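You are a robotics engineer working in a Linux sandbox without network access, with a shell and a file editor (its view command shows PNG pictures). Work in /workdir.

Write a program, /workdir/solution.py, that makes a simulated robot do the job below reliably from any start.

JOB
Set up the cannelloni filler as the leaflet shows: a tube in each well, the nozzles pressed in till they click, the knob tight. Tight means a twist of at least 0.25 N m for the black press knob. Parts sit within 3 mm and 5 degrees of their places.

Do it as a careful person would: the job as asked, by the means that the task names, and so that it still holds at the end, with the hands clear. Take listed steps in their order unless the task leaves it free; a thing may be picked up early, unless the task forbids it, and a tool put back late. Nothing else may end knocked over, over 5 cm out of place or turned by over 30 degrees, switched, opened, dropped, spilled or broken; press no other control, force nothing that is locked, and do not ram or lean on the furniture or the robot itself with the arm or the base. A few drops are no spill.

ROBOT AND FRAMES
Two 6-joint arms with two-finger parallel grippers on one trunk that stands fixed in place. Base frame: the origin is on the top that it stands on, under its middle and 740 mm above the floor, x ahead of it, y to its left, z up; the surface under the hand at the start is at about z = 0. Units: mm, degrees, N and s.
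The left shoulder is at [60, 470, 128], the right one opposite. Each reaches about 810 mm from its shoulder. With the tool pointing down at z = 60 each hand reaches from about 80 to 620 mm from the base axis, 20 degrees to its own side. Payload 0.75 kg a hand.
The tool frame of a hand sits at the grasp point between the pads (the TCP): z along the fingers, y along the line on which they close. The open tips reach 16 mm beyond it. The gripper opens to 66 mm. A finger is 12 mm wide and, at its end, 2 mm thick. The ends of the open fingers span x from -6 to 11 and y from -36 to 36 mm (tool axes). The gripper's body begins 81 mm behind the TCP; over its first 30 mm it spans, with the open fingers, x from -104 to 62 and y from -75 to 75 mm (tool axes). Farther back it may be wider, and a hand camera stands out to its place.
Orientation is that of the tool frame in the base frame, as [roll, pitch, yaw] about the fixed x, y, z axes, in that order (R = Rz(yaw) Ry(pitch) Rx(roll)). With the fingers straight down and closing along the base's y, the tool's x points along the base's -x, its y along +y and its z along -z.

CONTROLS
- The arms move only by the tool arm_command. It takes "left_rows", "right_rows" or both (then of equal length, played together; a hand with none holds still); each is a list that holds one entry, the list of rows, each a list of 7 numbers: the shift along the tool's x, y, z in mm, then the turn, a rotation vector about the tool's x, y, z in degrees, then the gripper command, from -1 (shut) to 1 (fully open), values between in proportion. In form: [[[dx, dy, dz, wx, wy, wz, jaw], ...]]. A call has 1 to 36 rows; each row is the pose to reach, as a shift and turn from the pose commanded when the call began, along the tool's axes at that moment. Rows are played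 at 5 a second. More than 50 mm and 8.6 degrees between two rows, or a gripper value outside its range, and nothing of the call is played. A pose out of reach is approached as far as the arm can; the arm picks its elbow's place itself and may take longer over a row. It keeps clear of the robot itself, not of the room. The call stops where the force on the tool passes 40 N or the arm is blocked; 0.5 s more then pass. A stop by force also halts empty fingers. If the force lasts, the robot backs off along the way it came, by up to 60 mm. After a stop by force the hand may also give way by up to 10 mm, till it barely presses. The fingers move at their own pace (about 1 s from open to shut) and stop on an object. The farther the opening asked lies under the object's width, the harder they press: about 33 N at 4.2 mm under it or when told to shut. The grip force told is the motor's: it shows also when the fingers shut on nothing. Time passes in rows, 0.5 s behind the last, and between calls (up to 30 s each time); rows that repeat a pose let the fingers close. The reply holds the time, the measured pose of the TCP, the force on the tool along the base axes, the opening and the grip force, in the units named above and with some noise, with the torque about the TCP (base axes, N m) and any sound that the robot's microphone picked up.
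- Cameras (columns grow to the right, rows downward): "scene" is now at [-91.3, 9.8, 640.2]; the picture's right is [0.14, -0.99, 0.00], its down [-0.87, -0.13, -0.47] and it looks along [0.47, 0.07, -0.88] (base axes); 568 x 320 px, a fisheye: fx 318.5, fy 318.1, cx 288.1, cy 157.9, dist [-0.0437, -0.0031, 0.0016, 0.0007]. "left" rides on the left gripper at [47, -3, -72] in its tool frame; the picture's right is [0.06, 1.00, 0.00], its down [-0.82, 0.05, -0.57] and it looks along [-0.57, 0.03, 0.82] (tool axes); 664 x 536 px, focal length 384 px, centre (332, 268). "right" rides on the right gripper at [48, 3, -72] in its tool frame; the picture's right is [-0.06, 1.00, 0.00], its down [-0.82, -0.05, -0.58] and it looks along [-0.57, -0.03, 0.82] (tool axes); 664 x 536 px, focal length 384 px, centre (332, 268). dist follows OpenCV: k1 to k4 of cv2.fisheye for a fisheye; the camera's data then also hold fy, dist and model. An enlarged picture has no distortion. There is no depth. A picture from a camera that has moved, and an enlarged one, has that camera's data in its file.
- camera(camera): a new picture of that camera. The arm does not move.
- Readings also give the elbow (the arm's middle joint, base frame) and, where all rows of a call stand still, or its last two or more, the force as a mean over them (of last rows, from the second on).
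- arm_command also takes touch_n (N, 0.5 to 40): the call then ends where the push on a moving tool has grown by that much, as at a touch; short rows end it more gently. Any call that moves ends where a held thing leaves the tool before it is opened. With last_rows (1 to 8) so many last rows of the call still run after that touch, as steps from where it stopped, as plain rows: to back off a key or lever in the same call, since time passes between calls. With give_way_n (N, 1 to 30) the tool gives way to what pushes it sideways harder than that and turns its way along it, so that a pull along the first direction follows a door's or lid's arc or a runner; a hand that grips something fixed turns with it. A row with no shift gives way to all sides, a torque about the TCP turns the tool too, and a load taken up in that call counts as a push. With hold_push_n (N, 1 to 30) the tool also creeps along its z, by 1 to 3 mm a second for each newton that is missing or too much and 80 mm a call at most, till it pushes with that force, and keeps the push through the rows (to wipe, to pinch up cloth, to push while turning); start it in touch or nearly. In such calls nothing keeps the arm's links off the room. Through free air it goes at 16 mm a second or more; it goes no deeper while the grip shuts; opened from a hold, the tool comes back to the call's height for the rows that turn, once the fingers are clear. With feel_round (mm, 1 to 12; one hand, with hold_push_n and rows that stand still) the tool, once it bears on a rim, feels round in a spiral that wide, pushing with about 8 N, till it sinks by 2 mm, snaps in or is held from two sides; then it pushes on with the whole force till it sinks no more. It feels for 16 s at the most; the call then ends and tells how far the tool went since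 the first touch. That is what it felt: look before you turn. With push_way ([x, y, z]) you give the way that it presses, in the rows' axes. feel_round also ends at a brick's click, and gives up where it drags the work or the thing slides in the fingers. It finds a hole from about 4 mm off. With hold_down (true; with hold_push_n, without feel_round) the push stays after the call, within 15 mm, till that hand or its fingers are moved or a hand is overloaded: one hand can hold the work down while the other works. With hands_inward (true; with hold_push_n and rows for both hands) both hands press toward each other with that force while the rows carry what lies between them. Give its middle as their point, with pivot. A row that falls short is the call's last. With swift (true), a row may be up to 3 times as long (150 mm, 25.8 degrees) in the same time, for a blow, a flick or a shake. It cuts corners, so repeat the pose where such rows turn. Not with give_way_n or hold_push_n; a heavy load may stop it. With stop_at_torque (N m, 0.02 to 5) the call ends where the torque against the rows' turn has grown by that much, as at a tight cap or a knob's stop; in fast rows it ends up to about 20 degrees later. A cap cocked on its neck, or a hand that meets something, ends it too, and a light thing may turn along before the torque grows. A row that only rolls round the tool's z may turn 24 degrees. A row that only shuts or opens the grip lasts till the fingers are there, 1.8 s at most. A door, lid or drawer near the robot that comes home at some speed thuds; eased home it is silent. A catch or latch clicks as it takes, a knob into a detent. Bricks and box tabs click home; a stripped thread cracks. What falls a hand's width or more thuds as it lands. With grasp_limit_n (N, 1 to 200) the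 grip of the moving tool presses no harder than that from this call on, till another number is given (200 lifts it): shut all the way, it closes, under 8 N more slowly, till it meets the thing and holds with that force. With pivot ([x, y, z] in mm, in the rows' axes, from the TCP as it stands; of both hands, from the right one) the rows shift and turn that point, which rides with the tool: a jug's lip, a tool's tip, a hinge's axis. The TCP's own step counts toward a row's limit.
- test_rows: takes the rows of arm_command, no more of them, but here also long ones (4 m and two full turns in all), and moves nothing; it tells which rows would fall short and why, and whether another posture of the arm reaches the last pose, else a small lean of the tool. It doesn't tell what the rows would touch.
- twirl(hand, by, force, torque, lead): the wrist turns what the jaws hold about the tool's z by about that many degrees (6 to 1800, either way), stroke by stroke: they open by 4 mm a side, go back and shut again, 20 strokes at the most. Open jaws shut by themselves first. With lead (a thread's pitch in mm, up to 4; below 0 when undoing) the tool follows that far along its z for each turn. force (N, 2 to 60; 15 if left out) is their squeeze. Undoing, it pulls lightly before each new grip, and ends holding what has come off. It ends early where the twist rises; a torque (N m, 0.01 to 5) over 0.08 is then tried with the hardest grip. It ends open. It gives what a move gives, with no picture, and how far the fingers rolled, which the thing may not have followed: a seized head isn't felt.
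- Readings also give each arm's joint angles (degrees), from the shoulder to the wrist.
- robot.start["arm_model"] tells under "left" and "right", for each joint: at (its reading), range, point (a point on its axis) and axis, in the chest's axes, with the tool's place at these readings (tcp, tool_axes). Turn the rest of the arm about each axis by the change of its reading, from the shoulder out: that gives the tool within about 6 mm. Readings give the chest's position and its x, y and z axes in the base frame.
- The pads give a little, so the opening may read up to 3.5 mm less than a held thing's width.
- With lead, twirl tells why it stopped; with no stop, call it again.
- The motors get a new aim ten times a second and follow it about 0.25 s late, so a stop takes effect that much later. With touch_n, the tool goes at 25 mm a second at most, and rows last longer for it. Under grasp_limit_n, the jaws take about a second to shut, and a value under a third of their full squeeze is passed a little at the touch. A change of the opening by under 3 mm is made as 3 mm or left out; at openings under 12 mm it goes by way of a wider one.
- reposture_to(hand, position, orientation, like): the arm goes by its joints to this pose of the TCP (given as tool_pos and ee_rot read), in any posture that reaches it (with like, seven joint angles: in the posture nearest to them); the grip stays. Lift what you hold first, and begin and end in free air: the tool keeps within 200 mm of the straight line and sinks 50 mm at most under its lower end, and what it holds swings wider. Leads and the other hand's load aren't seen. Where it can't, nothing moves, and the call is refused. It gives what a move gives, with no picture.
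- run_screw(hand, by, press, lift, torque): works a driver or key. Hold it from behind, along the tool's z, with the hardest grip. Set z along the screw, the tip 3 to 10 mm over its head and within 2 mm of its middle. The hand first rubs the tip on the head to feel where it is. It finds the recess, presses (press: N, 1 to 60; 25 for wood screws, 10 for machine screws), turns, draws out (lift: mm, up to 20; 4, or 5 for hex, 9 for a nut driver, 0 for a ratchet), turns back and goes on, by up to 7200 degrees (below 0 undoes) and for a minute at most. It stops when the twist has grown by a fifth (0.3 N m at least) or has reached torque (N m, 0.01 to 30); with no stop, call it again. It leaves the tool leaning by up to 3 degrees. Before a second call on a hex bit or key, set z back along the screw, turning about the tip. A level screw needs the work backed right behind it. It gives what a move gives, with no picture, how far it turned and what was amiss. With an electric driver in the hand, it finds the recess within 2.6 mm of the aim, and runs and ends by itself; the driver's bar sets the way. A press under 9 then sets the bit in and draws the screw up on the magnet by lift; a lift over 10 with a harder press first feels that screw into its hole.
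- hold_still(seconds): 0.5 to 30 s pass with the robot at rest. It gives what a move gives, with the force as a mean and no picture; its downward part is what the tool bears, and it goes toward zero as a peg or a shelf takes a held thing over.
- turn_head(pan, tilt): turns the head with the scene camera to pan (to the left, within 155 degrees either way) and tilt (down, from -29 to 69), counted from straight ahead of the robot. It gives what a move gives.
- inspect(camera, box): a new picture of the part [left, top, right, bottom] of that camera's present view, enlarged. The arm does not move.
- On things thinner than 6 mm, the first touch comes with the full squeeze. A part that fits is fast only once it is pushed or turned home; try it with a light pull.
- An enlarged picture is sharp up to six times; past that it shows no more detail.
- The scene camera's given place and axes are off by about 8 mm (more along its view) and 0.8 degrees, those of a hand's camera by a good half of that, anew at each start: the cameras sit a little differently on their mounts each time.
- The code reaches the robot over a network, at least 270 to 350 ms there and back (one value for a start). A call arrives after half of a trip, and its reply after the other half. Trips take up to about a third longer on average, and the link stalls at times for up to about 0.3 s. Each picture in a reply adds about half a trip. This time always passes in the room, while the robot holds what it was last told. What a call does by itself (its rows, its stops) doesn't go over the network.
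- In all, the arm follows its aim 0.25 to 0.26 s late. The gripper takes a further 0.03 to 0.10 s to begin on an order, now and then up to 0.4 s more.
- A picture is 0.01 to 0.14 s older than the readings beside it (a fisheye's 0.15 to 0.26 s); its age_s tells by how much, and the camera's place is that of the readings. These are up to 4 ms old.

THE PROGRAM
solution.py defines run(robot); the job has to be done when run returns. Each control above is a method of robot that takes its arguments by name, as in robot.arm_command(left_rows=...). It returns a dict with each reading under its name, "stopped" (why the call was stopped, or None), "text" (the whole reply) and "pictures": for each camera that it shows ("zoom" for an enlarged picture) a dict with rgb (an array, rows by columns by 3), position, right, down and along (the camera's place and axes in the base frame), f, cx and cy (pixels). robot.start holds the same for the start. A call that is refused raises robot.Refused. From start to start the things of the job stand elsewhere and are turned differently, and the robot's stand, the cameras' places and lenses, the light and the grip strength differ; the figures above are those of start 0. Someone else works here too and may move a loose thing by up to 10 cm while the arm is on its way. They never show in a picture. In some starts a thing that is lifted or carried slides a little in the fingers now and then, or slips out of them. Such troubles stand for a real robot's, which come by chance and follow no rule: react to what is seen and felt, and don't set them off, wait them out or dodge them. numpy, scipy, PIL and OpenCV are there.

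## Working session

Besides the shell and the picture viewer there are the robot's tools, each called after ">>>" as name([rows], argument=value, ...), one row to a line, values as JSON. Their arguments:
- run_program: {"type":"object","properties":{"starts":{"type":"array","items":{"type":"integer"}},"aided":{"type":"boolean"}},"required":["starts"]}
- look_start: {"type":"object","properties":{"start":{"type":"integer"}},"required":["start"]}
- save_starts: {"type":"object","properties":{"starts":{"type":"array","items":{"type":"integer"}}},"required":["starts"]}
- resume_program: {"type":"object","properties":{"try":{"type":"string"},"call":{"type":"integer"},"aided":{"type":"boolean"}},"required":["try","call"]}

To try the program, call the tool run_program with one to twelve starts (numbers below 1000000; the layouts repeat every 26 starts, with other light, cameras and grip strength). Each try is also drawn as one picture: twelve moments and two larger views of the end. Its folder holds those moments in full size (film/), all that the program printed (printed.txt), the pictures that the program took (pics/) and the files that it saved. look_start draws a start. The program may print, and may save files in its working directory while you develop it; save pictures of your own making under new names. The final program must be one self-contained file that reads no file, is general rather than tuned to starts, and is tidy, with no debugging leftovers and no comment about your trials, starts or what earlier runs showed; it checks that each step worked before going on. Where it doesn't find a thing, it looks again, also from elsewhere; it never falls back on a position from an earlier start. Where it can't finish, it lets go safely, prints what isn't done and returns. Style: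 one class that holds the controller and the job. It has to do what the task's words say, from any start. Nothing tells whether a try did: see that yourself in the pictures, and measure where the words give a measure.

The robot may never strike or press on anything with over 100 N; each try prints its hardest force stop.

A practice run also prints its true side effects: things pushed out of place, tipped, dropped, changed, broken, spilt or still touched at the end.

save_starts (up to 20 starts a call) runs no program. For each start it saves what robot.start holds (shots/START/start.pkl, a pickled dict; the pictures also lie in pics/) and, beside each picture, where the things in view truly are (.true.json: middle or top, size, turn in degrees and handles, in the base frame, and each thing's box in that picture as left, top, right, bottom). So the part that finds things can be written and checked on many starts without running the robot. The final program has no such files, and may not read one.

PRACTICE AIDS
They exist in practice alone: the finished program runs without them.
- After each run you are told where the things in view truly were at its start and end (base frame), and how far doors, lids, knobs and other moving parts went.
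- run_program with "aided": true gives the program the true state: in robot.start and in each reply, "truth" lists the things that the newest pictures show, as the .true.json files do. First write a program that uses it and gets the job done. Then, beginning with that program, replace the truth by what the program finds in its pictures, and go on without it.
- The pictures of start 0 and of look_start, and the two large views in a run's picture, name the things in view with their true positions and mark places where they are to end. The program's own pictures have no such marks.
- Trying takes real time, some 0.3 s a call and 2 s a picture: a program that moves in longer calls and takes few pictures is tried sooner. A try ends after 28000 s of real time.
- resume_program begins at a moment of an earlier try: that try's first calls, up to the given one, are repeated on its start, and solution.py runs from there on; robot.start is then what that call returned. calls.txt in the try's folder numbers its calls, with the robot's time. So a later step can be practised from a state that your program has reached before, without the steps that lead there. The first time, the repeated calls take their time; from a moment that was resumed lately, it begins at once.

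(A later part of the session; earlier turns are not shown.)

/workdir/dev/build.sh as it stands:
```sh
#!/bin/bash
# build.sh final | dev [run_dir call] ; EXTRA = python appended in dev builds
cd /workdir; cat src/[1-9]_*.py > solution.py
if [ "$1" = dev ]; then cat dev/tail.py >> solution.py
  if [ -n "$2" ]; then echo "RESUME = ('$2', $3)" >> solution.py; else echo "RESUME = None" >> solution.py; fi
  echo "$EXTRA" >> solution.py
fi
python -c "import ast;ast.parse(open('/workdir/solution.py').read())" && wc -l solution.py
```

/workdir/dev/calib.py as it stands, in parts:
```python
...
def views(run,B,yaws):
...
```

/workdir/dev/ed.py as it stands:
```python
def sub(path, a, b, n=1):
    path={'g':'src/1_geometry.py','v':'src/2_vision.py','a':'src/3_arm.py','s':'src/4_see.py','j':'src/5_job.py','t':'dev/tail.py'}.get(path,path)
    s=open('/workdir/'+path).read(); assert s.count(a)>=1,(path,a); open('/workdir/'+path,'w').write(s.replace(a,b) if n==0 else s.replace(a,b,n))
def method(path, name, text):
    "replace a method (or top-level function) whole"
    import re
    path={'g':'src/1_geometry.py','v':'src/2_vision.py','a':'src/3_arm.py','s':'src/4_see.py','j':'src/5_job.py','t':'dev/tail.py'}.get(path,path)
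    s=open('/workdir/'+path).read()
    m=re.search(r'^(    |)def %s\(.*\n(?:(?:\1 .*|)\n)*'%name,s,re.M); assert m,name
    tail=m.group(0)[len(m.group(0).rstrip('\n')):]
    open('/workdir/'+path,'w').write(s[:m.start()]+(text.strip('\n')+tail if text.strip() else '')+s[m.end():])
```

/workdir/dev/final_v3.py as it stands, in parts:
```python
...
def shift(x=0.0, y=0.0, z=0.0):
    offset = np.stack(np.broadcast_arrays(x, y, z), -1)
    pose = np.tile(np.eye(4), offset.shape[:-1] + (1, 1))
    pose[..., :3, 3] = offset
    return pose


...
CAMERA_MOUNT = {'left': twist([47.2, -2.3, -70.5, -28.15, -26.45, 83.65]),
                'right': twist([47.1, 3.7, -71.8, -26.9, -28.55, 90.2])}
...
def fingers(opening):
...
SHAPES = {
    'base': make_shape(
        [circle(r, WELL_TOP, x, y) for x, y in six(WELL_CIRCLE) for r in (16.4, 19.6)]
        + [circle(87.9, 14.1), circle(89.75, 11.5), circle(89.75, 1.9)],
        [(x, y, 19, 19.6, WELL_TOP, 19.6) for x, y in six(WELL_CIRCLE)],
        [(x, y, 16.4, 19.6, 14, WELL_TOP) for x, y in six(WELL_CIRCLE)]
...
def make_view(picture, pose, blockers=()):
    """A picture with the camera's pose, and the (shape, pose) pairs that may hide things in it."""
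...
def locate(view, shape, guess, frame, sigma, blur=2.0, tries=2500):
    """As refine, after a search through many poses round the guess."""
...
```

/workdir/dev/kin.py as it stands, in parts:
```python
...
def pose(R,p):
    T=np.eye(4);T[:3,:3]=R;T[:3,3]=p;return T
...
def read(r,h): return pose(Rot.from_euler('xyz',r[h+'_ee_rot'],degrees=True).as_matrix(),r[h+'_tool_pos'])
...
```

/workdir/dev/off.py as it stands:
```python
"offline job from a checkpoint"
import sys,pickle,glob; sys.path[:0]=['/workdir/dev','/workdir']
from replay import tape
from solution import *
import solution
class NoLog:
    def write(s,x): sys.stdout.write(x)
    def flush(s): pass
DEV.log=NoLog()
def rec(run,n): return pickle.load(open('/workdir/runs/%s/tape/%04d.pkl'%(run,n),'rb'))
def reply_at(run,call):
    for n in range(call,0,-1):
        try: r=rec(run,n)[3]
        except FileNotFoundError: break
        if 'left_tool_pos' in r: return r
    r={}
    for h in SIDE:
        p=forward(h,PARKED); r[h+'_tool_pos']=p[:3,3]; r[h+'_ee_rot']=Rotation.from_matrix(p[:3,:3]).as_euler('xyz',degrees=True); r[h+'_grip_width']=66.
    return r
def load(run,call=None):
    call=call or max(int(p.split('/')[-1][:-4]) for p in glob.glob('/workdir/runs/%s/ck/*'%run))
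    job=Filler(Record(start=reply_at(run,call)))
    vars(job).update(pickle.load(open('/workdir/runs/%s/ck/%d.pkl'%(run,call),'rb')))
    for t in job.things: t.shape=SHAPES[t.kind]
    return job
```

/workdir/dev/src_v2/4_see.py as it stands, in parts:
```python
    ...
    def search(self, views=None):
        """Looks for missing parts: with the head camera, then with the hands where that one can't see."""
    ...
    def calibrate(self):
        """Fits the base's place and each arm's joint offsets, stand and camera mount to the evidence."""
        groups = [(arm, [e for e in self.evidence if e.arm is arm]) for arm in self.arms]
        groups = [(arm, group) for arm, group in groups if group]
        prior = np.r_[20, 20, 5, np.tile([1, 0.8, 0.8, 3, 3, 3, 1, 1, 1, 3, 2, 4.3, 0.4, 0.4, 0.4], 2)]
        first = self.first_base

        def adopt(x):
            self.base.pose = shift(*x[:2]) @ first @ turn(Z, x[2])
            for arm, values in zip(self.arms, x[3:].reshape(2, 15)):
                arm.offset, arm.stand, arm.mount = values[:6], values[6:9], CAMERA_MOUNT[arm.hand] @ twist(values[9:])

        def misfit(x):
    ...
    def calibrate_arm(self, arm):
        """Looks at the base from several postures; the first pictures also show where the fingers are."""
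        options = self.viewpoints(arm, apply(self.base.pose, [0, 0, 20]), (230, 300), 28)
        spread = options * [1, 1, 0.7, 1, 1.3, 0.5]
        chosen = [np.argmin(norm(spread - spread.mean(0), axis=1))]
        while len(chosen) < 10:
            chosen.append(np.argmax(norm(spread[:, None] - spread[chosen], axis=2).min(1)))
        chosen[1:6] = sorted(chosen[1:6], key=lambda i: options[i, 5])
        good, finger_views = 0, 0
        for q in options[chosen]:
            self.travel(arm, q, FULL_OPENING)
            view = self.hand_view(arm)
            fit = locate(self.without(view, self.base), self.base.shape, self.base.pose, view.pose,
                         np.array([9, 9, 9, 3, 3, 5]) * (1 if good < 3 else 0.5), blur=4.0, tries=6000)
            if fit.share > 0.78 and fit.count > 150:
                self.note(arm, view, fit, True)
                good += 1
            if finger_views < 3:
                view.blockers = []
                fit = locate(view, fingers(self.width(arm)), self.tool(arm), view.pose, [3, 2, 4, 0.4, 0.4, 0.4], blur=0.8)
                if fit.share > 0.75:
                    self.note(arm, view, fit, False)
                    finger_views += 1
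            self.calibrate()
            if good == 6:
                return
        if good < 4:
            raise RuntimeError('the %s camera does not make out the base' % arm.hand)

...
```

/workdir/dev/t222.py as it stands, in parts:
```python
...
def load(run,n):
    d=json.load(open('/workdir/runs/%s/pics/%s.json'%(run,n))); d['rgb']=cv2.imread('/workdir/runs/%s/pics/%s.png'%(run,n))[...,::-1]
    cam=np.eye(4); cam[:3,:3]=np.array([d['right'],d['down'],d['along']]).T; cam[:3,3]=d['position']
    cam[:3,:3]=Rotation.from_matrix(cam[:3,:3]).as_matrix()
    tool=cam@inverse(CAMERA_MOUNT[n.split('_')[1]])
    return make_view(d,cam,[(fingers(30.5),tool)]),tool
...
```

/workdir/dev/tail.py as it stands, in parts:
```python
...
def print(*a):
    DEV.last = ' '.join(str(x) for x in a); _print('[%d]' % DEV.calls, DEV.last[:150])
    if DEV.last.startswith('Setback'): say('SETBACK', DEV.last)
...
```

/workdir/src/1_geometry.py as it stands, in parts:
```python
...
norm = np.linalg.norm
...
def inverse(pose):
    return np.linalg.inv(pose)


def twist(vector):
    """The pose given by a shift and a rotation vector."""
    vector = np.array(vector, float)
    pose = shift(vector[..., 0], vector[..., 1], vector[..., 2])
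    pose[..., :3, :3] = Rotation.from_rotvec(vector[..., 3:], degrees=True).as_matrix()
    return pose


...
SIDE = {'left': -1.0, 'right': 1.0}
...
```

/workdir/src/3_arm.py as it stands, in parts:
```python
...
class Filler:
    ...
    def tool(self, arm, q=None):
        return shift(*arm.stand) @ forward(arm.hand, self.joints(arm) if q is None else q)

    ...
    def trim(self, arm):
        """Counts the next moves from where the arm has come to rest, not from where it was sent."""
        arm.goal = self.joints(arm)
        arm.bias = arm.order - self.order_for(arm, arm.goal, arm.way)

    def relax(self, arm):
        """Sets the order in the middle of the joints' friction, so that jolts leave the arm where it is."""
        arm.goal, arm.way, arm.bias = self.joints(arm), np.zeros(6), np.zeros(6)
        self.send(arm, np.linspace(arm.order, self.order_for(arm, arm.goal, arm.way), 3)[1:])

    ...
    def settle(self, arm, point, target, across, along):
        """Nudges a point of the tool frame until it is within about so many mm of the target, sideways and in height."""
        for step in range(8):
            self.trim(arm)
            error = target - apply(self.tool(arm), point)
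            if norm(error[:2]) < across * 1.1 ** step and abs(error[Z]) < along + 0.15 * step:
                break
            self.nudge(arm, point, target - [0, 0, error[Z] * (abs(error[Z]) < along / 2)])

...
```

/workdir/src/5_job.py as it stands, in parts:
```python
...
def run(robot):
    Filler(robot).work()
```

>>> save_starts(starts=[235,1000,1001,1002,1003,1004,1005,1006,1007,1008,1009,1010,1011,1012,1013,1014,1015,1016,1017,1018])

```text
shots/235: start.pkl, pics/000_scene.true.json, pics/000_right.true.json, pics/000_left.true.json
shots/1000: start.pkl, pics/000_scene.true.json, pics/000_right.true.json, pics/000_left.true.json
shots/1001: start.pkl, pics/000_scene.true.json, pics/000_right.true.json, pics/000_left.true.json
shots/1002: start.pkl, pics/000_scene.true.json, pics/000_right.true.json, pics/000_left.true.json
shots/1003: start.pkl, pics/000_scene.true.json, pics/000_right.true.json, pics/000_left.true.json
shots/1004: start.pkl, pics/000_scene.true.json, pics/000_right.true.json, pics/000_left.true.json
shots/1005: start.pkl, pics/000_scene.true.json, pics/000_right.true.json, pics/000_left.true.json
shots/1006: start.pkl, pics/000_scene.true.json, pics/000_right.true.json, pics/000_left.true.json
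shots/1007: start.pkl, pics/000_scene.true.json, pics/000_right.true.json, pics/000_left.true.json
shots/1008: start.pkl, pics/000_scene.true.json, pics/000_right.true.json, pics/000_left.true.json
shots/1009: start.pkl, pics/000_scene.true.json, pics/000_right.true.json, pics/000_left.true.json
shots/1010: start.pkl, pics/000_scene.true.json, pics/000_right.true.json, pics/000_left.true.json
shots/1011: start.pkl, pics/000_scene.true.json, pics/000_right.true.json, pics/000_left.true.json
shots/1012: start.pkl, pics/000_scene.true.json, pics/000_right.true.json, pics/000_left.true.json
shots/1013: start.pkl, pics/000_scene.true.json, pics/000_right.true.json, pics/000_left.true.json
shots/1014: start.pkl, pics/000_scene.true.json, pics/000_right.true.json, pics/000_left.true.json
shots/1015: start.pkl, pics/000_scene.true.json, pics/000_right.true.json, pics/000_left.true.json
shots/1016: start.pkl, pics/000_scene.true.json, pics/000_right.true.json, pics/000_left.true.json
shots/1017: start.pkl, pics/000_scene.true.json, pics/000_right.true.json, pics/000_left.true.json
shots/1018: start.pkl, pics/000_scene.true.json, pics/000_right.true.json, pics/000_left.true.json
```

```bash
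cd /workdir; cat > dev/fingfit.py <<'E'
import sys, glob, json, pickle, time, cv2, numpy as np
sys.path.insert(0, '/workdir/dev')
from final_v3 import *
np.set_printoptions(precision=1, suppress=True, linewidth=200)
def pic(path):
    d = json.load(open(path[:-4] + '.json')); d['rgb'] = cv2.imread(path)[..., ::-1]; return d
def old(p, hand):
    v = make_view(p, CAMERA_MOUNT[hand]); return locate(v, fingers(66), np.eye(4), v.pose, [3, 2, 4, .4, .4, .4], blur=0.8)
def wide(p, hand):
    v = make_view(p, CAMERA_MOUNT[hand])
    fits = [locate(v, fingers(66), np.eye(4), v.pose, [5, 4, 8, .5, .5, .5], blur=b, tries=20000) for b in (0.8, 1.5)]
    return max(fits, key=lambda f: f.merit)
if __name__ == '__main__':
    for f in sorted(glob.glob('/workdir/runs/067_start235/pics/*left.png'))[:7]:
        p = pic(f); t = time.time(); a = old(p, 'left'); t1 = time.time(); b = wide(p, 'left')
        print(f[-12:], '%.2f %.0f' % (a.share, a.merit), a.change, '| %.2f %.0f' % (b.share, b.merit), b.change, '%.1f %.1f' % (t1 - t, time.time() - t1))
E
python dev/fingfit.py
```

```text
000_left.png 0.99 96 [-3.8 -4.6  6.9  0.1  0.1 -0.3] | 0.99 103 [-3.8 -4.7  6.9  0.1  0.1 -0.3] 0.1 0.6
013_left.png 0.89 78 [ 1.4 -1.2 -3.5  0.1 -1.   0.5] | 1.00 105 [-3.6 -4.7  6.9  0.1  0.  -0.4] 0.1 0.5
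016_left.png 0.88 77 [ 1.3 -1.2 -3.4  0.1 -1.   0.6] | 1.00 105 [-3.7 -4.7  7.   0.1  0.1 -0.3] 0.1 0.5
021_left.png 1.00 97 [-3.6 -4.7  7.   0.1  0.  -0.4] | 1.00 105 [-3.6 -4.7  7.   0.1  0.  -0.4] 0.1 0.5
023_left.png 0.86 74 [ 1.3 -1.2 -3.4  0.2 -1.   0.5] | 0.99 103 [-3.7 -4.7  7.   0.1  0.1 -0.4] 0.1 0.5
026_left.png 0.86 75 [ 1.3 -1.2 -3.5  0.1 -1.   0.5] | 0.97 100 [-3.7 -4.7  7.   0.1  0.1 -0.4] 0.1 0.5
028_left.png 0.99 96 [-3.5 -4.7  7.   0.1 -0.  -0.3] | 0.99 103 [-3.5 -4.7  7.   0.1 -0.  -0.3] 0.1 0.5
```

```bash
cd /workdir; cat > dev/fingall.py <<'E'
from fingfit import *
from multiprocessing import Pool
import os
def one(s):
    d = pickle.load(open('/workdir/shots/%s/start.pkl' % s, 'rb')); out = []
    for h in SIDE:
        p = d['pictures'][h]; a, b = old(p, h), wide(p, h); out.append((s, h, a.share, a.change, b.share, b.change, b.count))
    return out
if __name__ == '__main__':
    with Pool(2) as P: R = sum(P.map(one, sorted(os.listdir('/workdir/shots'), key=int)), [])
    pickle.dump(R, open('/workdir/dev/fingall.pkl', 'wb'))
    for h in SIDE:
        C = np.array([r[5] for r in R if r[1] == h and r[4] > 0.9]); print(h, len(C), 'mean', C.mean(0), 'std', C.std(0).round(2).tolist(), 'max', abs(C).max(0))
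    for r in R:
        if abs(r[3] - r[5])[:3].max() > 1.0 or r[4] < 0.9: print(r[0], r[1], '%.2f' % r[2], r[3], '| %.2f' % r[4], r[5], r[6])
E
cd dev; OMP_NUM_THREADS=1 python fingall.py
```

```text
left 133 mean [ 0.9 -0.6 -0.5 -0.  -0.1  0.1] std [2.99, 2.37, 5.31, 0.25, 0.23, 0.24] max [ 7.8  6.5 19.8  0.8  0.8  0.9]
right 134 mean [ 0.9  0.3 -2.1  0.   0.1  0. ] std [2.48, 2.67, 5.95, 0.23, 0.23, 0.28] max [ 9.4 10.2 17.1  0.7  0.7  0.8]
1003 left 0.67 [  3.4  -4.1 -11.8  -0.5  -0.6   0.6] | 0.99 [  0.2  -1.2 -19.8  -0.3  -0.3  -0.1] 90
1024 right 0.72 [ 3.6  3.8 -8.2 -0.1  0.2 -0.3] | 1.00 [  4.8   5.1 -11.6   0.2   0.2   0.2] 99
1029 right 0.52 [ 2.9 -1.3 -0.3  0.3 -0.2  0.5] | 0.99 [  1.7  10.2 -12.1   0.1   0.5  -0.1] 98
1032 right 0.66 [ 6.4 -3.4  0.4  0.  -0.2 -0.3] | 1.00 [  9.4   0.2 -13.9   0.2   0.   -0.2] 97
1058 right 0.77 [ 5.1 -4.1 -5.4 -0.1  0.6 -0.6] | 0.99 [ 6.  -2.5 -9.6  0.1  0.7 -0.1] 100
1064 left 0.87 [-3.2 -2.5  0.6  0.2 -0.3  0. ] | 0.87 [-3.2 -2.5  0.6  0.2 -0.3  0. ] 92
1089 left 0.85 [ 5.1  5.4  4.5 -0.3  1.  -0.8] | 0.99 [ 6.8  6.5  3.6 -0.1  0.1 -0. ] 106
1092 right 0.76 [-0.2 -4.  -9.2  0.2  0.7 -0.1] | 1.00 [ 1.2 -5.  -8.4  0.   0.   0.5] 102
1093 right 0.62 [-1.  -6.5 -7.  -0.1  0.7 -0.2] | 0.97 [  2.3  -3.5 -15.5  -0.    0.4   0.4] 93
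1108 right 0.57 [ 1.9 -3.9 -5.3  0.4  0.4 -0.5] | 1.00 [ -1.5  -1.3 -16.2   0.1   0.5  -0.1] 95
1109 right 0.74 [ 2.6  0.7 -7.2 -0.1  0.2 -0.8] | 1.00 [  4.    2.  -10.9   0.    0.   -0.3] 100
```

```bash
cd /workdir; cat > dev/fingcfg.py <<'E'
from fingfit import *
from multiprocessing import Pool
R = [r for r in pickle.load(open('/workdir/dev/fingall.pkl', 'rb'))]
CFG = [([3,2,4],.8,2500), ([4,4,8],.8,20000), ([4,4,8],1.2,20000), ([4,4,8],1.6,20000), ([4,4,8],2.2,20000), ([4,4,8],1.6,8000), ([5,5,10],1.6,20000), ([5,5,10],1.2,40000)]
def one(k):
    s, h, _, _, _, truth, _ = R[k]
    p = pickle.load(open('/workdir/shots/%s/start.pkl' % s, 'rb'))['pictures'][h]; v = make_view(p, CAMERA_MOUNT[h])
    true = v.pose @ twist(truth) @ inverse(v.pose); dice = np.random.default_rng(k)
    off = dice.normal(size=6); off[:3] *= 3.5 / norm(off[:3]); off *= [2.7, 2.6, 5.6, .3, .3, .3]
    guess = v.pose @ inverse(twist(off)) @ inverse(v.pose) @ true; out = []
    for sig, blur, tries in CFG:
        f = locate(v, fingers(66), guess, v.pose, sig + [.4] * 3, blur, tries)
        out.append((norm((f.pose - true)[:3, 3]) < 1.0, f.share))
    return out
if __name__ == '__main__':
    with Pool(2) as P: O = np.array(P.map(one, range(len(R))))
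    for c, o in zip(CFG, O.transpose(1, 0, 2)): print(c, 'ok %.3f' % o[:, 0].mean(), 'wrong shares', np.sort(o[o[:, 0] < 1, 1])[::-1][:8].round(2).tolist(), 'least right', np.sort(o[o[:, 0] > 0, 1])[:4].round(2).tolist())
E
cd dev; time OMP_NUM_THREADS=1 python fingcfg.py
```

```text
([3, 2, 4], 0.8, 2500) ok 0.373 wrong shares [0.89, 0.88, 0.88, 0.87, 0.87, 0.87, 0.86, 0.86] least right [0.72, 0.77, 0.92, 0.93]
([4, 4, 8], 0.8, 20000) ok 1.000 wrong shares [] least right [0.87, 0.92, 0.94, 0.94]
([4, 4, 8], 1.2, 20000) ok 1.000 wrong shares [] least right [0.88, 0.91, 0.94, 0.94]
([4, 4, 8], 1.6, 20000) ok 1.000 wrong shares [] least right [0.88, 0.92, 0.94, 0.94]
([4, 4, 8], 2.2, 20000) ok 1.000 wrong shares [] least right [0.87, 0.91, 0.94, 0.94]
([4, 4, 8], 1.6, 8000) ok 1.000 wrong shares [] least right [0.88, 0.92, 0.94, 0.94]
([5, 5, 10], 1.6, 20000) ok 1.000 wrong shares [] least right [0.87, 0.91, 0.94, 0.94]
([5, 5, 10], 1.2, 40000) ok 1.000 wrong shares [] least right [0.87, 0.91, 0.94, 0.94]
real	4m1.608s
user	6m56.775s
sys	0m43.840s
```

```bash
cd /workdir; cat > dev/fingruns.py <<'E'
from fingfit import *
from multiprocessing import Pool
def one(run):
    out = []
    for h in SIDE:
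        fs = [f for f in sorted(glob.glob(run + '/pics/*_%s.png' % h))][1:7]; F = []
        for f in fs:
            v = make_view(pic(f), CAMERA_MOUNT[h]); F.append(locate(v, fingers(66), np.eye(4), v.pose, [4, 4, 8, .4, .4, .4], 1.6, 20000))
        C = np.array([f.change[:3] for f in F]); m = np.median(C, 0)
        out.append('%s %s %s dev %.1f shares %s' % (run[-3:], h[0], m, abs(C - m).max(), np.sort([f.share for f in F]).round(2)[[0, 1, 3]].tolist()))
    return out
if __name__ == '__main__':
    with Pool(2) as P:
        for o in P.map(one, sorted(glob.glob('/workdir/runs/052_*') + glob.glob('/workdir/runs/054_*') + glob.glob('/workdir/runs/066_*'))): print(' | '.join(o))
E
cd dev; time OMP_NUM_THREADS=1 python fingruns.py
```

```text
200 l [ 1.5 -1.6 -1.8] dev 0.1 shares [0.98, 0.99, 0.99] | 200 r [-2.   0.   1.8] dev 0.2 shares [0.98, 0.98, 1.0]
201 l [-3.2  4.1  8.5] dev 0.3 shares [0.99, 1.0, 1.0] | 201 r [-5.4  0.2  2.1] dev 0.1 shares [0.98, 0.98, 0.99]
202 l [ 0.3  0.4 -7.1] dev 0.1 shares [0.99, 0.99, 1.0] | 202 r [-1.4  0.9  2.9] dev 0.2 shares [0.96, 0.99, 1.0]
203 l [-7.1 -1.8 -1.9] dev 0.1 shares [1.0, 1.0, 1.0] | 203 r [ 1.6 -0.3 -6.6] dev 0.2 shares [0.95, 0.95, 0.98]
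204 l [0.6 0.  5.8] dev 0.1 shares [0.97, 0.98, 1.0] | 204 r [-2.1  4.2 -7.1] dev 0.2 shares [0.98, 0.99, 0.99]
205 l [ 4.3 -2.9  0.9] dev 0.1 shares [0.99, 0.99, 1.0] | 205 r [ 2.8  0.7 -6.8] dev 0.2 shares [0.99, 1.0, 1.0]
206 l [-2.8  0.9 10.5] dev 0.3 shares [0.96, 0.97, 1.0] | 206 r [ 8.5 -2.1 -1.8] dev 0.1 shares [0.98, 0.98, 0.99]
207 l [ 0.2  0.6 -7.7] dev 0.1 shares [0.98, 0.98, 0.99] | 207 r [ 0.9  2.7 -5.2] dev 0.2 shares [0.98, 0.99, 1.0]
208 l [-1.5 -1.1  3.6] dev 0.2 shares [0.98, 0.99, 1.0] | 208 r [-4.4  3.9 -1.1] dev 0.2 shares [0.97, 0.98, 1.0]
209 l [ 1.4  0.  10.6] dev 0.1 shares [0.99, 0.99, 0.99] | 209 r [-4.1 -5.3 -2.2] dev 0.1 shares [0.99, 0.99, 1.0]
210 l [ 1.4 -0.8  3.5] dev 0.1 shares [0.99, 1.0, 1.0] | 210 r [ 1.7 -1.4  0.6] dev 0.1 shares [0.99, 0.99, 1.0]
211 l [ 1.4  1.7 -8.4] dev 0.1 shares [0.96, 1.0, 1.0] | 211 r [ 2.1  4.8 -0.4] dev 0.2 shares [0.99, 0.99, 1.0]
212 l [2.1 1.9 2.5] dev 0.2 shares [0.97, 1.0, 1.0] | 212 r [-0.1  1.6 -5.6] dev 0.2 shares [0.98, 0.99, 1.0]
213 l [-1.6 -4.3 -2.1] dev 0.1 shares [0.99, 0.99, 1.0] | 213 r [ -4.   -0.8 -10.6] dev 0.2 shares [0.99, 1.0, 1.0]
214 l [5.6 2.5 7.1] dev 0.2 shares [0.99, 0.99, 1.0] | 214 r [-1.1  1.2 -3.3] dev 0.1 shares [0.98, 0.99, 1.0]
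215 l [ 0.1 -2.4 -4.4] dev 0.1 shares [0.99, 1.0, 1.0] | 215 r [-1.6 -0.5 -4.6] dev 0.1 shares [0.97, 0.98, 1.0]
216 l [ 1.2 -5.7  0.5] dev 0.0 shares [0.99, 1.0, 1.0] | 216 r [-4.9 -2.1 -6.4] dev 0.3 shares [0.98, 1.0, 1.0]
217 l [ 0.8 -2.4 -1.1] dev 0.3 shares [0.95, 0.97, 0.99] | 217 r [ 1.6 -3.4  4.5] dev 0.2 shares [0.98, 1.0, 1.0]
218 l [ 1.   0.6 -7.4] dev 0.1 shares [0.94, 0.96, 1.0] | 218 r [8.3 0.8 5.6] dev 0.2 shares [0.98, 0.99, 1.0]
219 l [2.6 0.1 6.8] dev 0.1 shares [0.94, 0.96, 1.0] | 219 r [-0.8 -2.6 -8.1] dev 0.2 shares [0.98, 0.98, 1.0]
220 l [ 2.   5.  -6.2] dev 0.1 shares [0.99, 0.99, 1.0] | 220 r [ 0.1  4.  -3.8] dev 0.3 shares [0.96, 0.97, 0.99]
221 l [ 0.2 -4.4 -2.2] dev 0.1 shares [0.98, 0.99, 1.0] | 221 r [-4.1 -0.5 -9.3] dev 0.3 shares [0.99, 0.99, 1.0]
222 l [ 6.8  0.5 -1.3] dev 0.3 shares [0.99, 0.99, 1.0] | 222 r [-1.7  0.6 -1. ] dev 0.2 shares [0.99, 1.0, 1.0]
223 l [-1.  -2.   2.9] dev 0.1 shares [0.98, 0.99, 0.99] | 223 r [ 3.3  0.6 -0.9] dev 0.2 shares [0.98, 0.98, 1.0]
224 l [3.8 0.4 6.1] dev 0.3 shares [0.99, 1.0, 1.0] | 224 r [ 4.2 -2.4  3.7] dev 0.1 shares [0.99, 0.99, 1.0]
225 l [-2.   0.9 -3. ] dev 0.2 shares [0.99, 1.0, 1.0] | 225 r [ 0.4  1.4 -1.1] dev 0.1 shares [0.98, 0.99, 0.99]
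226 l [ 2.7 -0.8  2.8] dev 0.1 shares [0.96, 0.98, 1.0] | 226 r [ 1.5 -1.7  3.6] dev 0.3 shares [0.98, 0.98, 0.99]
227 l [ 1.9  0.6 -2.1] dev 0.1 shares [0.99, 0.99, 1.0] | 227 r [ 0.9 -1.3  7.3] dev 0.2 shares [0.99, 1.0, 1.0]
228 l [ 1.   4.2 -4.3] dev 0.1 shares [0.98, 0.99, 1.0] | 228 r [-0.7 -4.7 -2.6] dev 0.1 shares [0.98, 1.0, 1.0]
229 l [ 0.4 -1.3 -2.1] dev 0.2 shares [0.98, 0.98, 1.0] | 229 r [ 2.  -1.4  2.4] dev 0.2 shares [0.99, 0.99, 0.99]
230 l [ 1.3  2.7 -5.3] dev 0.1 shares [0.99, 0.99, 1.0] | 230 r [-0.9 -4.3 -0.1] dev 0.2 shares [0.99, 0.99, 1.0]
231 l [  6.1   0.  -13.1] dev 0.1 shares [0.99, 1.0, 1.0] | 231 r [ 1.4 -3.9 -0.7] dev 0.2 shares [0.98, 0.99, 1.0]
232 l [ 0.1 -0.4 -0.8] dev 0.1 shares [0.97, 0.98, 0.99] | 232 r [3.7 0.4 1.8] dev 0.1 shares [0.98, 0.99, 1.0]
233 l [-2.7  4.  -7. ] dev 0.1 shares [0.97, 0.99, 1.0] | 233 r [ 6.6 -3.9 -2.2] dev 0.2 shares [0.96, 0.99, 0.99]
234 l [ 1.8 -4.  -2. ] dev 0.1 shares [0.98, 0.99, 1.0] | 234 r [-0.6  3.7 -3.8] dev 0.1 shares [0.97, 1.0, 1.0]
235 l [-3.6 -4.7  7. ] dev 0.1 shares [1.0, 1.0, 1.0] | 235 r [-3.4  0.3 -1.1] dev 0.2 shares [0.97, 0.98, 1.0]
real	1m6.441s
user	1m47.757s
sys	0m8.263s
```

```bash
cd /workdir; cat dev/heads.py | head -30; cat dev/basemargin2.py | head -40; ls -d runs/*/tape | wc -l; python - <<'E'
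import glob,re,numpy as np
np.set_printoptions(precision=1,suppress=True,linewidth=200)
seen={}
for f in sorted(glob.glob('/workdir/runs/*/log.txt')):
    L=open(f).read().split('\n'); s=f.split('start')[1].split('/')[0]
    b=[l for l in L if 'fit calibrate_arm base' in l]
    c=[l for l in L if 'calib [' in l]
    p=[l for l in L if 'fit prepare base' in l]
    if len(b)>=12 and p: seen[s]=(f,b,c,p,L)
print(len(seen))
def vec(t): return np.array(t.split(),float)
first=[];off=[];head=[];bad=0;tot=0
for s,(f,b,c,p,L) in seen.items():
    hand=None;last={}
    for l in L:
        m=re.search(r'travel/cross (l|r) ',l)
        if m: hand=m.group(1)
        if 'fit calibrate_arm base' in l:
            sh=float(re.search(r'share ([\d.]+)',l).group(1)); tot+=1; bad+=sh<0.78
            if hand not in last: first.append(vec(re.search(r'\[(.*)\]',l).group(1))); last[hand]=None
        if 'calib [' in l: last[hand]=vec(re.findall(r'\[([^\]]*)\]',l)[1])
        if 'fit prepare' in l: break
    off+=list(last.values())
    best=max(p[:3],key=lambda l:int(re.search(r' n (\d+)',l).group(1))); head.append(np.r_[vec(re.search(r'\[(.*)\]',best).group(1)),float(re.search(r'share ([\d.]+)',best).group(1))*100])
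for n,a in(('first',first),('off',off),('head',head)):
    a=np.array(a);print(n,len(a),a.mean(0),a.std(0),a.min(0),a.max(0))
print(bad,tot)
E
```

```text
"the first three head views of each run, by start"
import sys,glob,json,re,os
sys.path[:0]=['/workdir/dev','/workdir']
import numpy as np, cv2
def heads():
    out={}
    for r in sorted(glob.glob('/workdir/runs/*')):
        z=sorted(glob.glob(r+'/pics/*_zoom.json'))[:3]
        n=int(os.path.basename(r)[:3])
        if len(z)==3 and n>=24 and int(os.path.basename(z[0])[:3])<10: out[int(r.split('start')[-1])]=z
    return out
def pics(z):
    for f in z:
        p=json.load(open(f)); p['rgb']=cv2.imread(f[:-4]+'png')[...,::-1].copy()
        pose=np.eye(4); pose[:3,3]=p['position']; pose[:3,:3]=np.c_[p['right'],p['down'],p['along']]
        yield p,pose
if __name__=='__main__':
    import solution as S
    for st,z in sorted(heads().items()):
        views=[S.make_view(p,pose) for p,pose in pics(z)]
        job=object.__new__(S.Filler); job.table=np.zeros(4); job.measure_table(views)
        hs=[];ss=[];vs=[]
        for area in ([200,600,-100,400],[200,600,-600,-500]):
            sp=S.grid(area,10); H=[]
            for v in views:
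                px,ins=S.project(v,sp); hsv=cv2.cvtColor(cv2.GaussianBlur(v.rgb,(0,0),.8),cv2.COLOR_RGB2HSV)
                c,r=px[ins].round().astype(int).T; H.append(hsv[r,c])
            H=np.vstack(H); H=H[(H[:,0]>22)&(H[:,0]<90)&(H[:,1]>20)]
            hs.append(np.median(H,0))
        print(st,st%26,job.table,job.table[3]-job.table[2],*hs)
import sys,glob; sys.path[:0]=['/workdir/dev']
from basemargin import *
def two(a):
    run,extra=a
    job=Filler(Record(start=reply_at(run,4))); out=[]
    ck=sorted(int(p.split('/')[-1][:-4]) for p in glob.glob('/workdir/runs/%s/ck/*'%run)); ref=load(run,ck[-1])
    for ahead in (0,22,-22):
        job.things=[]
        views=views_of(job,run)
        for v in views: v.pose=shift(*apply(turn(Y,62),[ahead-extra,0,0]))@v.pose
        job.measure_table(views); job.discover(views,FIXTURES)
        out.append('%d:%s'%(ahead,''.join(t.kind[:2] for t in job.things)))
        if len(job.things)==3: break
    fits=[locate(v,ref.base.shape,ref.base.pose,v.pose,[8,8,12,.8,.8,.8],blur=3.) for v in views]
    f=max(fits,key=lambda f:f.merit); he=ref.base.pose@inverse(f.pose)@shift(*apply(turn(Y,62),[ahead-extra,0,0]))
    return '%s %d %s share %.2f diff %s'%(run,extra,out,f.share,apply(he,[300,400,0])-apply(ref.head_error,[300,400,0]))
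if __name__=='__main__':
    with Pool(2) as P:
        for l in P.imap(two,[('031_start84',0),('031_start84',10),('031_start84',20),('026_start54',-5),('026_start54',-10),('026_start54',-20),('026_start58',-8),('026_start58',-16),('026_start55',8),('026_start55',16)]): sys.stdout.write(l+'\n')
113
109
first 218 [ 2.2  0.9 -0.3 -0.1 -0.7  0.8] [7.5 8.8 8.2 2.  2.  2.8] [-29.2 -25.  -24.7  -4.6  -5.3  -6.9] [22.4 25.2 21.5  4.9  4.8  7.3]
off 218 [-0.  -0.1  0.   0.1  0.1 -0.3] [0.7 0.3 0.3 2.6 1.3 2.8] [-1.7 -0.7 -0.6 -7.  -2.3 -6.9] [2.3 0.6 0.7 5.8 3.7 5.3]
head 109 [-0.1  1.6  4.1  0.1  0.1 -0.1 81.4] [5.4 5.1 9.1 0.5 0.5 0.6 3.3] [-13.8 -10.8 -26.5  -1.1  -1.6  -1.5  73. ] [16.8 14.2 24.5  1.9  1.7  1.3 89. ]
0 1308
```

```bash
cd /workdir; cat dev/basemargin.py | head -20; cat dev/util.py | head -40; cat dev/replay.py | head -40
```

```text
import sys,glob; sys.path[:0]=['/workdir/dev']
from off import *
import solution
solution.overlay=lambda *a:None
from multiprocessing import Pool
def views_of(job,run,first=None):
    out=[]
    for n in range(first or 1,40):
        _,name,kw,r=rec(run,n)
        if name=='inspect':
            p=r['pictures']['zoom']; pose=shift(*p['position']); pose[:3,:3]=np.c_[p['right'],p['down'],p['along']]
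            out.append(make_view(p,pose,job.robot_parts(job.arms)))
            if len(out)==3: return out
def one(run):
    job=Filler(Record(start=reply_at(run,4)))
    views=views_of(job,run); job.measure_table(views)
    qs={k:max([f.quality for v in views for f in Filler.on_table(job,job.without(v),k,job.table)]+[0]) for k in FIXTURES}
    ck=sorted(int(p.split('/')[-1][:-4]) for p in glob.glob('/workdir/runs/%s/ck/*'%run))
    he=load(run,ck[-1]).head_error
    e=untwist(inverse(views[1].pose)@he@views[1].pose)
import numpy as np, cv2, pickle, glob, json
from PIL import Image
np.set_printoptions(precision=2,suppress=True,linewidth=200)
def sheet(ims,cols,name,scale=1.0):
    ims=[cv2.resize(i,None,fx=scale,fy=scale,interpolation=cv2.INTER_AREA if scale<1 else cv2.INTER_CUBIC) if scale!=1 else i for i in ims]
    H=max(i.shape[0] for i in ims);W=max(i.shape[1] for i in ims)
    rows=(len(ims)+cols-1)//cols
    out=np.zeros((H*rows,W*cols,3),np.uint8)
    for k,i in enumerate(ims):
        if i.ndim==2: i=np.dstack([i]*3)
        out[k//cols*H:k//cols*H+i.shape[0],k%cols*W:k%cols*W+i.shape[1]]=i
    Image.fromarray(out).save('/workdir/v/'+name+'.png')
def load(run): return pickle.load(open(glob.glob(f'/workdir/runs/{run:03d}_*')[0]+'/log.pkl','rb'))
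"replay.py run_dir [upto]: runs the current dev build against the recorded replies, in /tmp/replay"
import sys,pickle,os,shutil
def tape(run):
    import glob
    for f in sorted(glob.glob('/workdir/runs/%s/tape/*.pkl'%run)): yield pickle.load(open(f,'rb'))
if __name__=='__main__':
    T=tape(sys.argv[1])
    class R:
        start=next(T);Refused=type('Refused',(Exception,),{})
        def __getattr__(s,name):
            def call(**kw):
                n,nm,k,r=next(T)
                if nm!=name or (len(sys.argv)>2 and n>int(sys.argv[2])): print('diverged/ended at',n,nm,name);sys.stdout.flush();os._exit(0)
                return r
            return call
    shutil.rmtree('/tmp/replay',ignore_errors=True);os.makedirs('/tmp/replay');os.chdir('/tmp/replay');sys.path.insert(0,'/workdir')
    import solution;solution.run(R())
```

```bash
cd /workdir; cat dev/off.py | head -30; cat > dev/tails.py <<'E'
import sys, glob, pickle, os, numpy as np
sys.path.insert(0, '/workdir/dev')
from final_v3 import *
from multiprocessing import Pool
np.set_printoptions(precision=2, suppress=True, linewidth=200)
def rec(run, n): return pickle.load(open('%s/tape/%04d.pkl' % (run, n), 'rb'))
HEAD = [([8, 8, 12, .8, .8, .8], 3., 2500), ([8, 8, 14, .8, .8, .8], 3., 10000), ([8, 8, 14, .8, .8, .8], 4.5, 10000)]
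HAND_ = [([9, 9, 9, 3, 3, 5], 4., 6000), ([11, 11, 12, 3.3, 3.3, 5], 4., 20000), ([11, 11, 12, 3.3, 3.3, 5], 6., 20000)]
def one(run):
    cks = sorted(int(os.path.basename(p)[:-4]) for p in glob.glob(run + '/ck/*'))
    if len(cks) < 2 or cks[0] != 0: return None
    try: st = pickle.load(open('%s/ck/%d.pkl' % (run, cks[1]), 'rb')); he = st['head_error']; base = st['base'].pose; ev = st['evidence'][0]
    except Exception as e: return None
    dice = np.random.default_rng(int(run.split('start')[1])); views = []; hand = None
    for n in range(1, 14):
        _, name, kw, r = rec(run, n)
        if name == 'inspect' and len(views) < 3:
            p = r['pictures']['zoom']; pose = shift(*p['position']); pose[:3, :3] = np.c_[p['right'], p['down'], p['along']]; views.append(make_view(p, he @ pose))
        if name == 'camera' and hand is None: hand = make_view(r['pictures']['left'], base @ inverse(ev.seen)); hand.blockers = [(fingers(66), hand.pose @ inverse(st['arms'][0].mount))]
    if hand is None: return None
    out = []
    for V, cfg, sd in ((views, HEAD, [5.4, 5.1, 9.6, .6, .6, .6]), ([hand], HAND_, [7.5, 8.8, 8.2, 2, 2, 2.8])):
        off = dice.normal(size=6); off *= 4.6 / norm(off) * np.array(sd); f0 = V[len(V) // 2].pose
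        guess = f0 @ twist(off) @ inverse(f0) @ base
        for sig, blur, tries in cfg:
            f = max((locate(v, SHAPES['base'], guess, v.pose, sig, blur, tries) for v in V), key=lambda f: f.merit)
            d = (inverse(f0) @ f.pose - inverse(f0) @ base)[:3, 3]
            out.append((norm(d) < 8, f.share))
    return out
if __name__ == '__main__':
    runs = {r.split('start')[1]: r for r in sorted(glob.glob('/workdir/runs/0[3-6]*')) if os.path.exists(r + '/ck/0.pkl')}
    with Pool(2) as P: O = np.array([o for o in P.map(one, list(runs.values())) if o])
    print(len(O))
    for c, o in zip(HEAD + HAND_, O.transpose(1, 0, 2)): print(c, 'ok %.3f' % o[:, 0].mean(), 'wrong shares', np.sort(o[o[:, 0] < 1, 1])[::-1][:8], 'least right', np.sort(o[o[:, 0] > 0, 1])[:4])
E
cd dev; time OMP_NUM_THREADS=1 python tails.py
```

```text
"offline job from a checkpoint"
import sys,pickle,glob; sys.path[:0]=['/workdir/dev','/workdir']
from replay import tape
from solution import *
import solution
class NoLog:
    def write(s,x): sys.stdout.write(x)
    def flush(s): pass
DEV.log=NoLog()
def rec(run,n): return pickle.load(open('/workdir/runs/%s/tape/%04d.pkl'%(run,n),'rb'))
def reply_at(run,call):
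    for n in range(call,0,-1):
        try: r=rec(run,n)[3]
        except FileNotFoundError: break
        if 'left_tool_pos' in r: return r
    r={}
    for h in SIDE:
        p=forward(h,PARKED); r[h+'_tool_pos']=p[:3,3]; r[h+'_ee_rot']=Rotation.from_matrix(p[:3,:3]).as_euler('xyz',degrees=True); r[h+'_grip_width']=66.
    return r
def load(run,call=None):
    call=call or max(int(p.split('/')[-1][:-4]) for p in glob.glob('/workdir/runs/%s/ck/*'%run))
    job=Filler(Record(start=reply_at(run,call)))
    vars(job).update(pickle.load(open('/workdir/runs/%s/ck/%d.pkl'%(run,call),'rb')))
    for t in job.things: t.shape=SHAPES[t.kind]
    return job
76
([8, 8, 12, 0.8, 0.8, 0.8], 3.0, 2500) ok 1.000 wrong shares [] least right [0.73 0.74 0.75 0.75]
([8, 8, 14, 0.8, 0.8, 0.8], 3.0, 10000) ok 1.000 wrong shares [] least right [0.73 0.74 0.75 0.75]
([8, 8, 14, 0.8, 0.8, 0.8], 4.5, 10000) ok 1.000 wrong shares [] least right [0.73 0.74 0.75 0.75]
([9, 9, 9, 3, 3, 5], 4.0, 6000) ok 1.000 wrong shares [] least right [0.84 0.86 0.9  0.9 ]
([11, 11, 12, 3.3, 3.3, 5], 4.0, 20000) ok 1.000 wrong shares [] least right [0.84 0.9  0.9  0.9 ]
([11, 11, 12, 3.3, 3.3, 5], 6.0, 20000) ok 1.000 wrong shares [] least right [0.84 0.9  0.9  0.9 ]
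real	1m36.884s
user	2m51.053s
sys	0m8.894s
```

```bash
cd /workdir; python - <<'E'
import glob,re,numpy as np
from collections import Counter
np.set_printoptions(precision=1,suppress=True,linewidth=200)
F=[];stops=Counter();big=Counter()
for f in sorted(glob.glob('/workdir/runs/0[3-6]*/log.txt')):
    L=open(f).read().split('\n')
    for i,l in enumerate(L):
        if 'settle/nudge' in l:
            v=np.array(re.search(r' F \[([^\]]*)\]',l).group(1).split(),float)
            if '067' not in f:
                F.append(v)
                if v[2]>13: big[f.split('/')[3]]+=1
        if 'TEXT' in l and 'passed its limit' in l: stops[L[i+1].split()[1], f.split('/')[3]]+=1
F=np.array(F);print(len(F),np.percentile(F[:,2],[.01,.1,1,50,99,99.5,99.9,99.99]),np.percentile(np.linalg.norm(F,axis=1),[50,99,99.9,99.99]))
print(big);print(stops)
E
```

```text
3535 [-7.6 -6.5 -5.2 -0.7  5.2 12.4 27.1 32. ] [ 6.8 18.5 32.2 37. ]
Counter({'044_start155': 17})
Counter({('settle/nudge', '044_start155'): 3, ('settle/nudge', '067_start235'): 3, ('press/push', '067_start235'): 3, ('pick/set_jaws', '067_start235'): 2, ('park/cross', '037_start25'): 1, ('travel/cross', '040_start130'): 1, ('travel/cross', '040_start141'): 1, ('travel/cross', '044_start155'): 1, ('press/push', '044_start155'): 1})
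```

```bash
cd /workdir; grep "fingers\|calib \[" runs/044_start155/log.txt | cut -c1-170; cat runs/044_start155/printed.txt | cut -c1-120; grep -n "settle/nudge" runs/044_start155/log.txt | awk '{print $0}' | sed -E 's/ dq \[[^]]*\]//; s/  +/ /g' | awk -F'F \\[' '{split($2,a," "); if (a[3]+0>10) print $0}' | cut -c1-150
```

```text
 10   fit calibrate_arm fingers share 1.00 n 104 [ 6.8 -1.3 -2.4  0.1  0.3  0. ]
 10   calib [330.7  14.4] [ 0.2 -0.   0.  -2.  -1.3 -0.8] [-0. -0. -0.] [-6.7  1.2  2.4 -0.1 -0.2 -0. ]
 13   fit calibrate_arm fingers share 1.00 n 104 [ 0.2 -0.   0.   0.1 -0.  -0. ]
 13   calib [337.   14.7] [ 0.5 -0.1  0.  -2.9 -2.1  2.6] [-0.1 -0.  -0.2] [-6.8  1.3  2.4 -0.  -0.3 -0. ]
 15   fit calibrate_arm fingers share 1.00 n 104 [0.  0.1 0.  0.2 0.  0. ]
 15   calib [337.   14.7] [ 0.5 -0.  -0.  -2.9 -2.   2.7] [-0.1 -0.   0.1] [-6.8  1.2  2.3 -0.1 -0.3 -0.1]
 17   calib [336.8  13.5] [ 0.5  0.1 -0.1 -2.8 -2.1  2.6] [-0.1  0.   0.2] [-6.8  1.1  2.3 -0.  -0.3 -0. ]
 20   calib [336.6  13.8] [ 0.5  0.1 -0.1 -2.8 -2.1  2.6] [-0.1  0.   0.5] [-6.9  1.1  2.2 -0.1 -0.3 -0. ]
 22   calib [336.4  14. ] [ 0.5  0.1 -0.1 -2.8 -2.1  2.7] [-0.1  0.   0.4] [-6.9  1.1  2.2 -0.1 -0.3 -0. ]
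 25   fit calibrate_arm fingers share 1.00 n 108 [-0.4  2.3  2.9 -0.2  0.2  0.3]
 25   calib [328.4   9.5] [-1.7 -0.1  0.1  1.8  1.  -3. ] [ 0.2 -0.2  0. ] [ 0.2 -2.3 -2.9  0.1 -0.1 -0.2]
 27   fit calibrate_arm fingers share 1.00 n 108 [-0.1 -0.   0.  -0.   0.1  0. ]
 27   calib [326.1   8.1] [-1.4 -0.2  0.5  1.9  1.2 -2.6] [ 0.2 -0.1  0.2] [ 0.2 -2.3 -3.   0.3 -0.2 -0.3]
 29   fit calibrate_arm fingers share 0.99 n 107 [-0.2 -0.1 -0.1  0.  -0.  -0. ]
 29   calib [326.1   8. ] [-1.4 -0.2  0.4  1.8  1.2 -2.6] [0.2 0.  0.3] [ 0.2 -2.3 -3.   0.3 -0.2 -0.3]
 31   calib [327.6   8.7] [-1.5 -0.1  0.3  1.8  1.1 -2.9] [0.2 0.2 0.5] [ 0.2 -2.3 -3.   0.3 -0.2 -0.3]
 33   calib [325.8   7.7] [-1.3 -0.2  0.5  1.9  1.3 -2.5] [0.2 0.1 0.4] [ 0.2 -2.3 -3.   0.3 -0.2 -0.3]
 36   calib [326.3   7.9] [-1.4 -0.2  0.4  2.   1.2 -2.7] [0.2 0.2 0.5] [ 0.2 -2.2 -3.   0.3 -0.1 -0.3]
[95] Setback: the left arm was stopped: stopped in row 6 (left hand): the held thing left the tool; the commanded pose i
[397] Setback: the right arm was stopped: stopped in row 23 (right hand): the force on the tool passed its limit at 50 N
[522] Setback: the nozzle does not go in.
[670] Setback: the nozzle does not go in.
[798] Setback: the left arm was stopped: stopped in row 4 (left hand): the force on the tool passed its limit at 40 N (t
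[882] Setback: the right arm was stopped: stopped in row 3 (right hand): the force on the tool passed its limit at 41 N 
[936] Setback: the right arm was stopped: stopped in row 4 (right hand): the force on the tool passed its limit at 40 N 
[992] Setback: the right arm was stopped: stopped in row 3 (right hand): the force on the tool passed its limit at 42 N 
[1040] Setback: no way to take a nozzle.
[1166] Setback: no nozzle is to be found.
[1240] Setback: no nozzle is to be found.
[1241] Not done: 1 nozzle, 1 barrel, 1 piston, 1 knob, tightening.
[1241] placed 13 cpu 609 wall 3640
909:877 settle/nudge r 4 pad [ 72.9 -283.5 15.8] err [-0. 2.2 1.5] F [-4.5 8. 17.4] w 37.1 0.0
910:878 settle/nudge r 4 pad [ 72.8 -283.5 15.7] err [-0.2 2.2 1.4] F [-4.9 12.8 20.5] w 37.1 0.0
911:879 settle/nudge r 3 pad [ 72.7 -283.7 15.9] err [-0.3 2. 1.5] F [-4.7 13.7 24.5] w 37.4 0.0
912:880 settle/nudge r 3 pad [ 72.7 -283.7 15.8] err [-0.2 2. 1.4] F [-5.1 14. 26.9] w 37.4 0.2
913:881 settle/nudge r 3 pad [ 72.7 -283.7 15.8] err [-0.3 2. 1.4] F [-5.7 16.2 33.1] w 37.4 0.1
952:933 settle/nudge r 4 pad [ 72.5 -283.7 15.7] err [-0.9 3.1 1.8] F [-5.5 11.1 16. ] w 37.1 0.1
953:934 settle/nudge r 4 pad [ 72.5 -283.6 15.6] err [-0.9 3.2 1.7] F [-6.4 13.8 22.7] w 36.8 0.0
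954:935 settle/nudge r 4 pad [ 72.5 -283.6 15.6] err [-0.9 3.2 1.6] F [-8.3 17.7 29.2] w 36.8 0.0
993:986 settle/nudge r 4 pad [ 71.4 -284.4 15.5] err [-1.7 2. 1.1] F [-5.6 7.2 12.7] w 37.4 0.1
994:987 settle/nudge r 4 pad [ 71.4 -284.4 15.4] err [-1.7 2. 1. ] F [-7.5 8.3 18.7] w 37.1 0.1
995:988 settle/nudge r 4 pad [ 71.3 -284.5 15.4] err [-1.8 1.9 1.1] F [-9.1 11. 23.8] w 37.1 0.1
996:989 settle/nudge r 4 pad [ 71.4 -284.6 15.4] err [-1.7 1.7 1. ] F [-10.7 11.9 27.4] w 37.1 0.1
997:990 settle/nudge r 3 pad [ 71.4 -284.6 15.4] err [-1.7 1.7 1. ] F [-12.7 16. 25.7] w 37.1 0.0
998:991 settle/nudge r 3 pad [ 71.5 -284.8 15.3] err [-1.6 1.5 0.9] F [-14. 15.3 29.9] w 36.8 0.1
1069:1090 settle/nudge r 3 pad [ 72.8 -285. 15.7] err [-0.6 1.4 0.7] F [-3.8 3.6 10.2] w 37.1 0.0
1070:1091 settle/nudge r 3 pad [ 72.8 -284.9 15.7] err [-0.6 1.5 0.7] F [-4.9 8.5 12.3] w 37.1 0.0
1071:1092 settle/nudge r 3 pad [ 72.9 -284.9 15.6] err [-0.6 1.5 0.6] F [-5.6 10.1 15.9] w 36.8 0.1
1072:1093 settle/nudge r 3 pad [ 72.8 -285. 15.5] err [-0.7 1.5 -0. ] F [-6.8 12.5 16.9] w 36.8 0.0
1073:1094 settle/nudge r 3 pad [ 72.7 -285. 15.5] err [-0.8 1.4 0.1] F [-8.9 16.3 15.3] w 36.8 0.0
1074:1095 settle/nudge r 3 pad [ 72.8 -285.3 15.6] err [-0.7 1.2 0.2] F [-7.9 14. 15.6] w 37.1 0.2
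```

```bash
cd /workdir; cp -r src dev/src_v3; python - <<'E'
import sys; sys.path.insert(0,'dev')
from ed import *
sub('/workdir/src/4_see.py', """self.tool(arm), view.pose, [3, 2, 4, 0.4, 0.4, 0.4], blur=0.8)
                if fit.share > 0.75:""", """self.tool(arm), view.pose, [4, 4, 8, 0.4, 0.4, 0.4], 1.6, 20000)
                if fit.share > 0.9:  # with less, it may have taken a finger's cut-out for its outline""")
sub('/workdir/src/4_see.py', """            if good == 6:
                return
        if good < 4:
            raise RuntimeError('the %s camera does not make out the base' % arm.hand)""", """            if good >= 6 and finger_views:
                return
        if good < 4 or not finger_views:
            raise RuntimeError('the %s camera does not make out the base and the fingers' % arm.hand)""")
sub('/workdir/src/4_see.py', "1, 1, 1, 3, 2, 4.3, 0.4, 0.4, 0.4]", "1, 1, 1, 3, 3, 6, 0.4, 0.4, 0.4]")
sub('a', '''of the target, sideways and in height."""
        for step in range(8):
            self.trim(arm)
''', '''of the target, sideways and in height."""
        for step in range(8):
            if self.reply[arm.hand + '_ft_force'][Z] > 11:  # it bears on something
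                self.relax(arm)
                break
            self.trim(arm)
''')
E
diff -r dev/src_v3 src; bash dev/build.sh dev
```

```text
2028 solution.py
Traceback (most recent call last):
  File "<stdin>", line 3, in <module>
  File "/workdir/dev/ed.py", line 3, in sub
    s=open('/workdir/'+path).read(); assert s.count(a)>=1,(path,a); open('/workdir/'+path,'w').write(s.replace(a,b) if n==0 else s.replace(a,b,n))
      ~~~~^^^^^^^^^^^^^^^^^^
FileNotFoundError: [Errno 2] No such file or directory: '/workdir//workdir/src/4_see.py'
```

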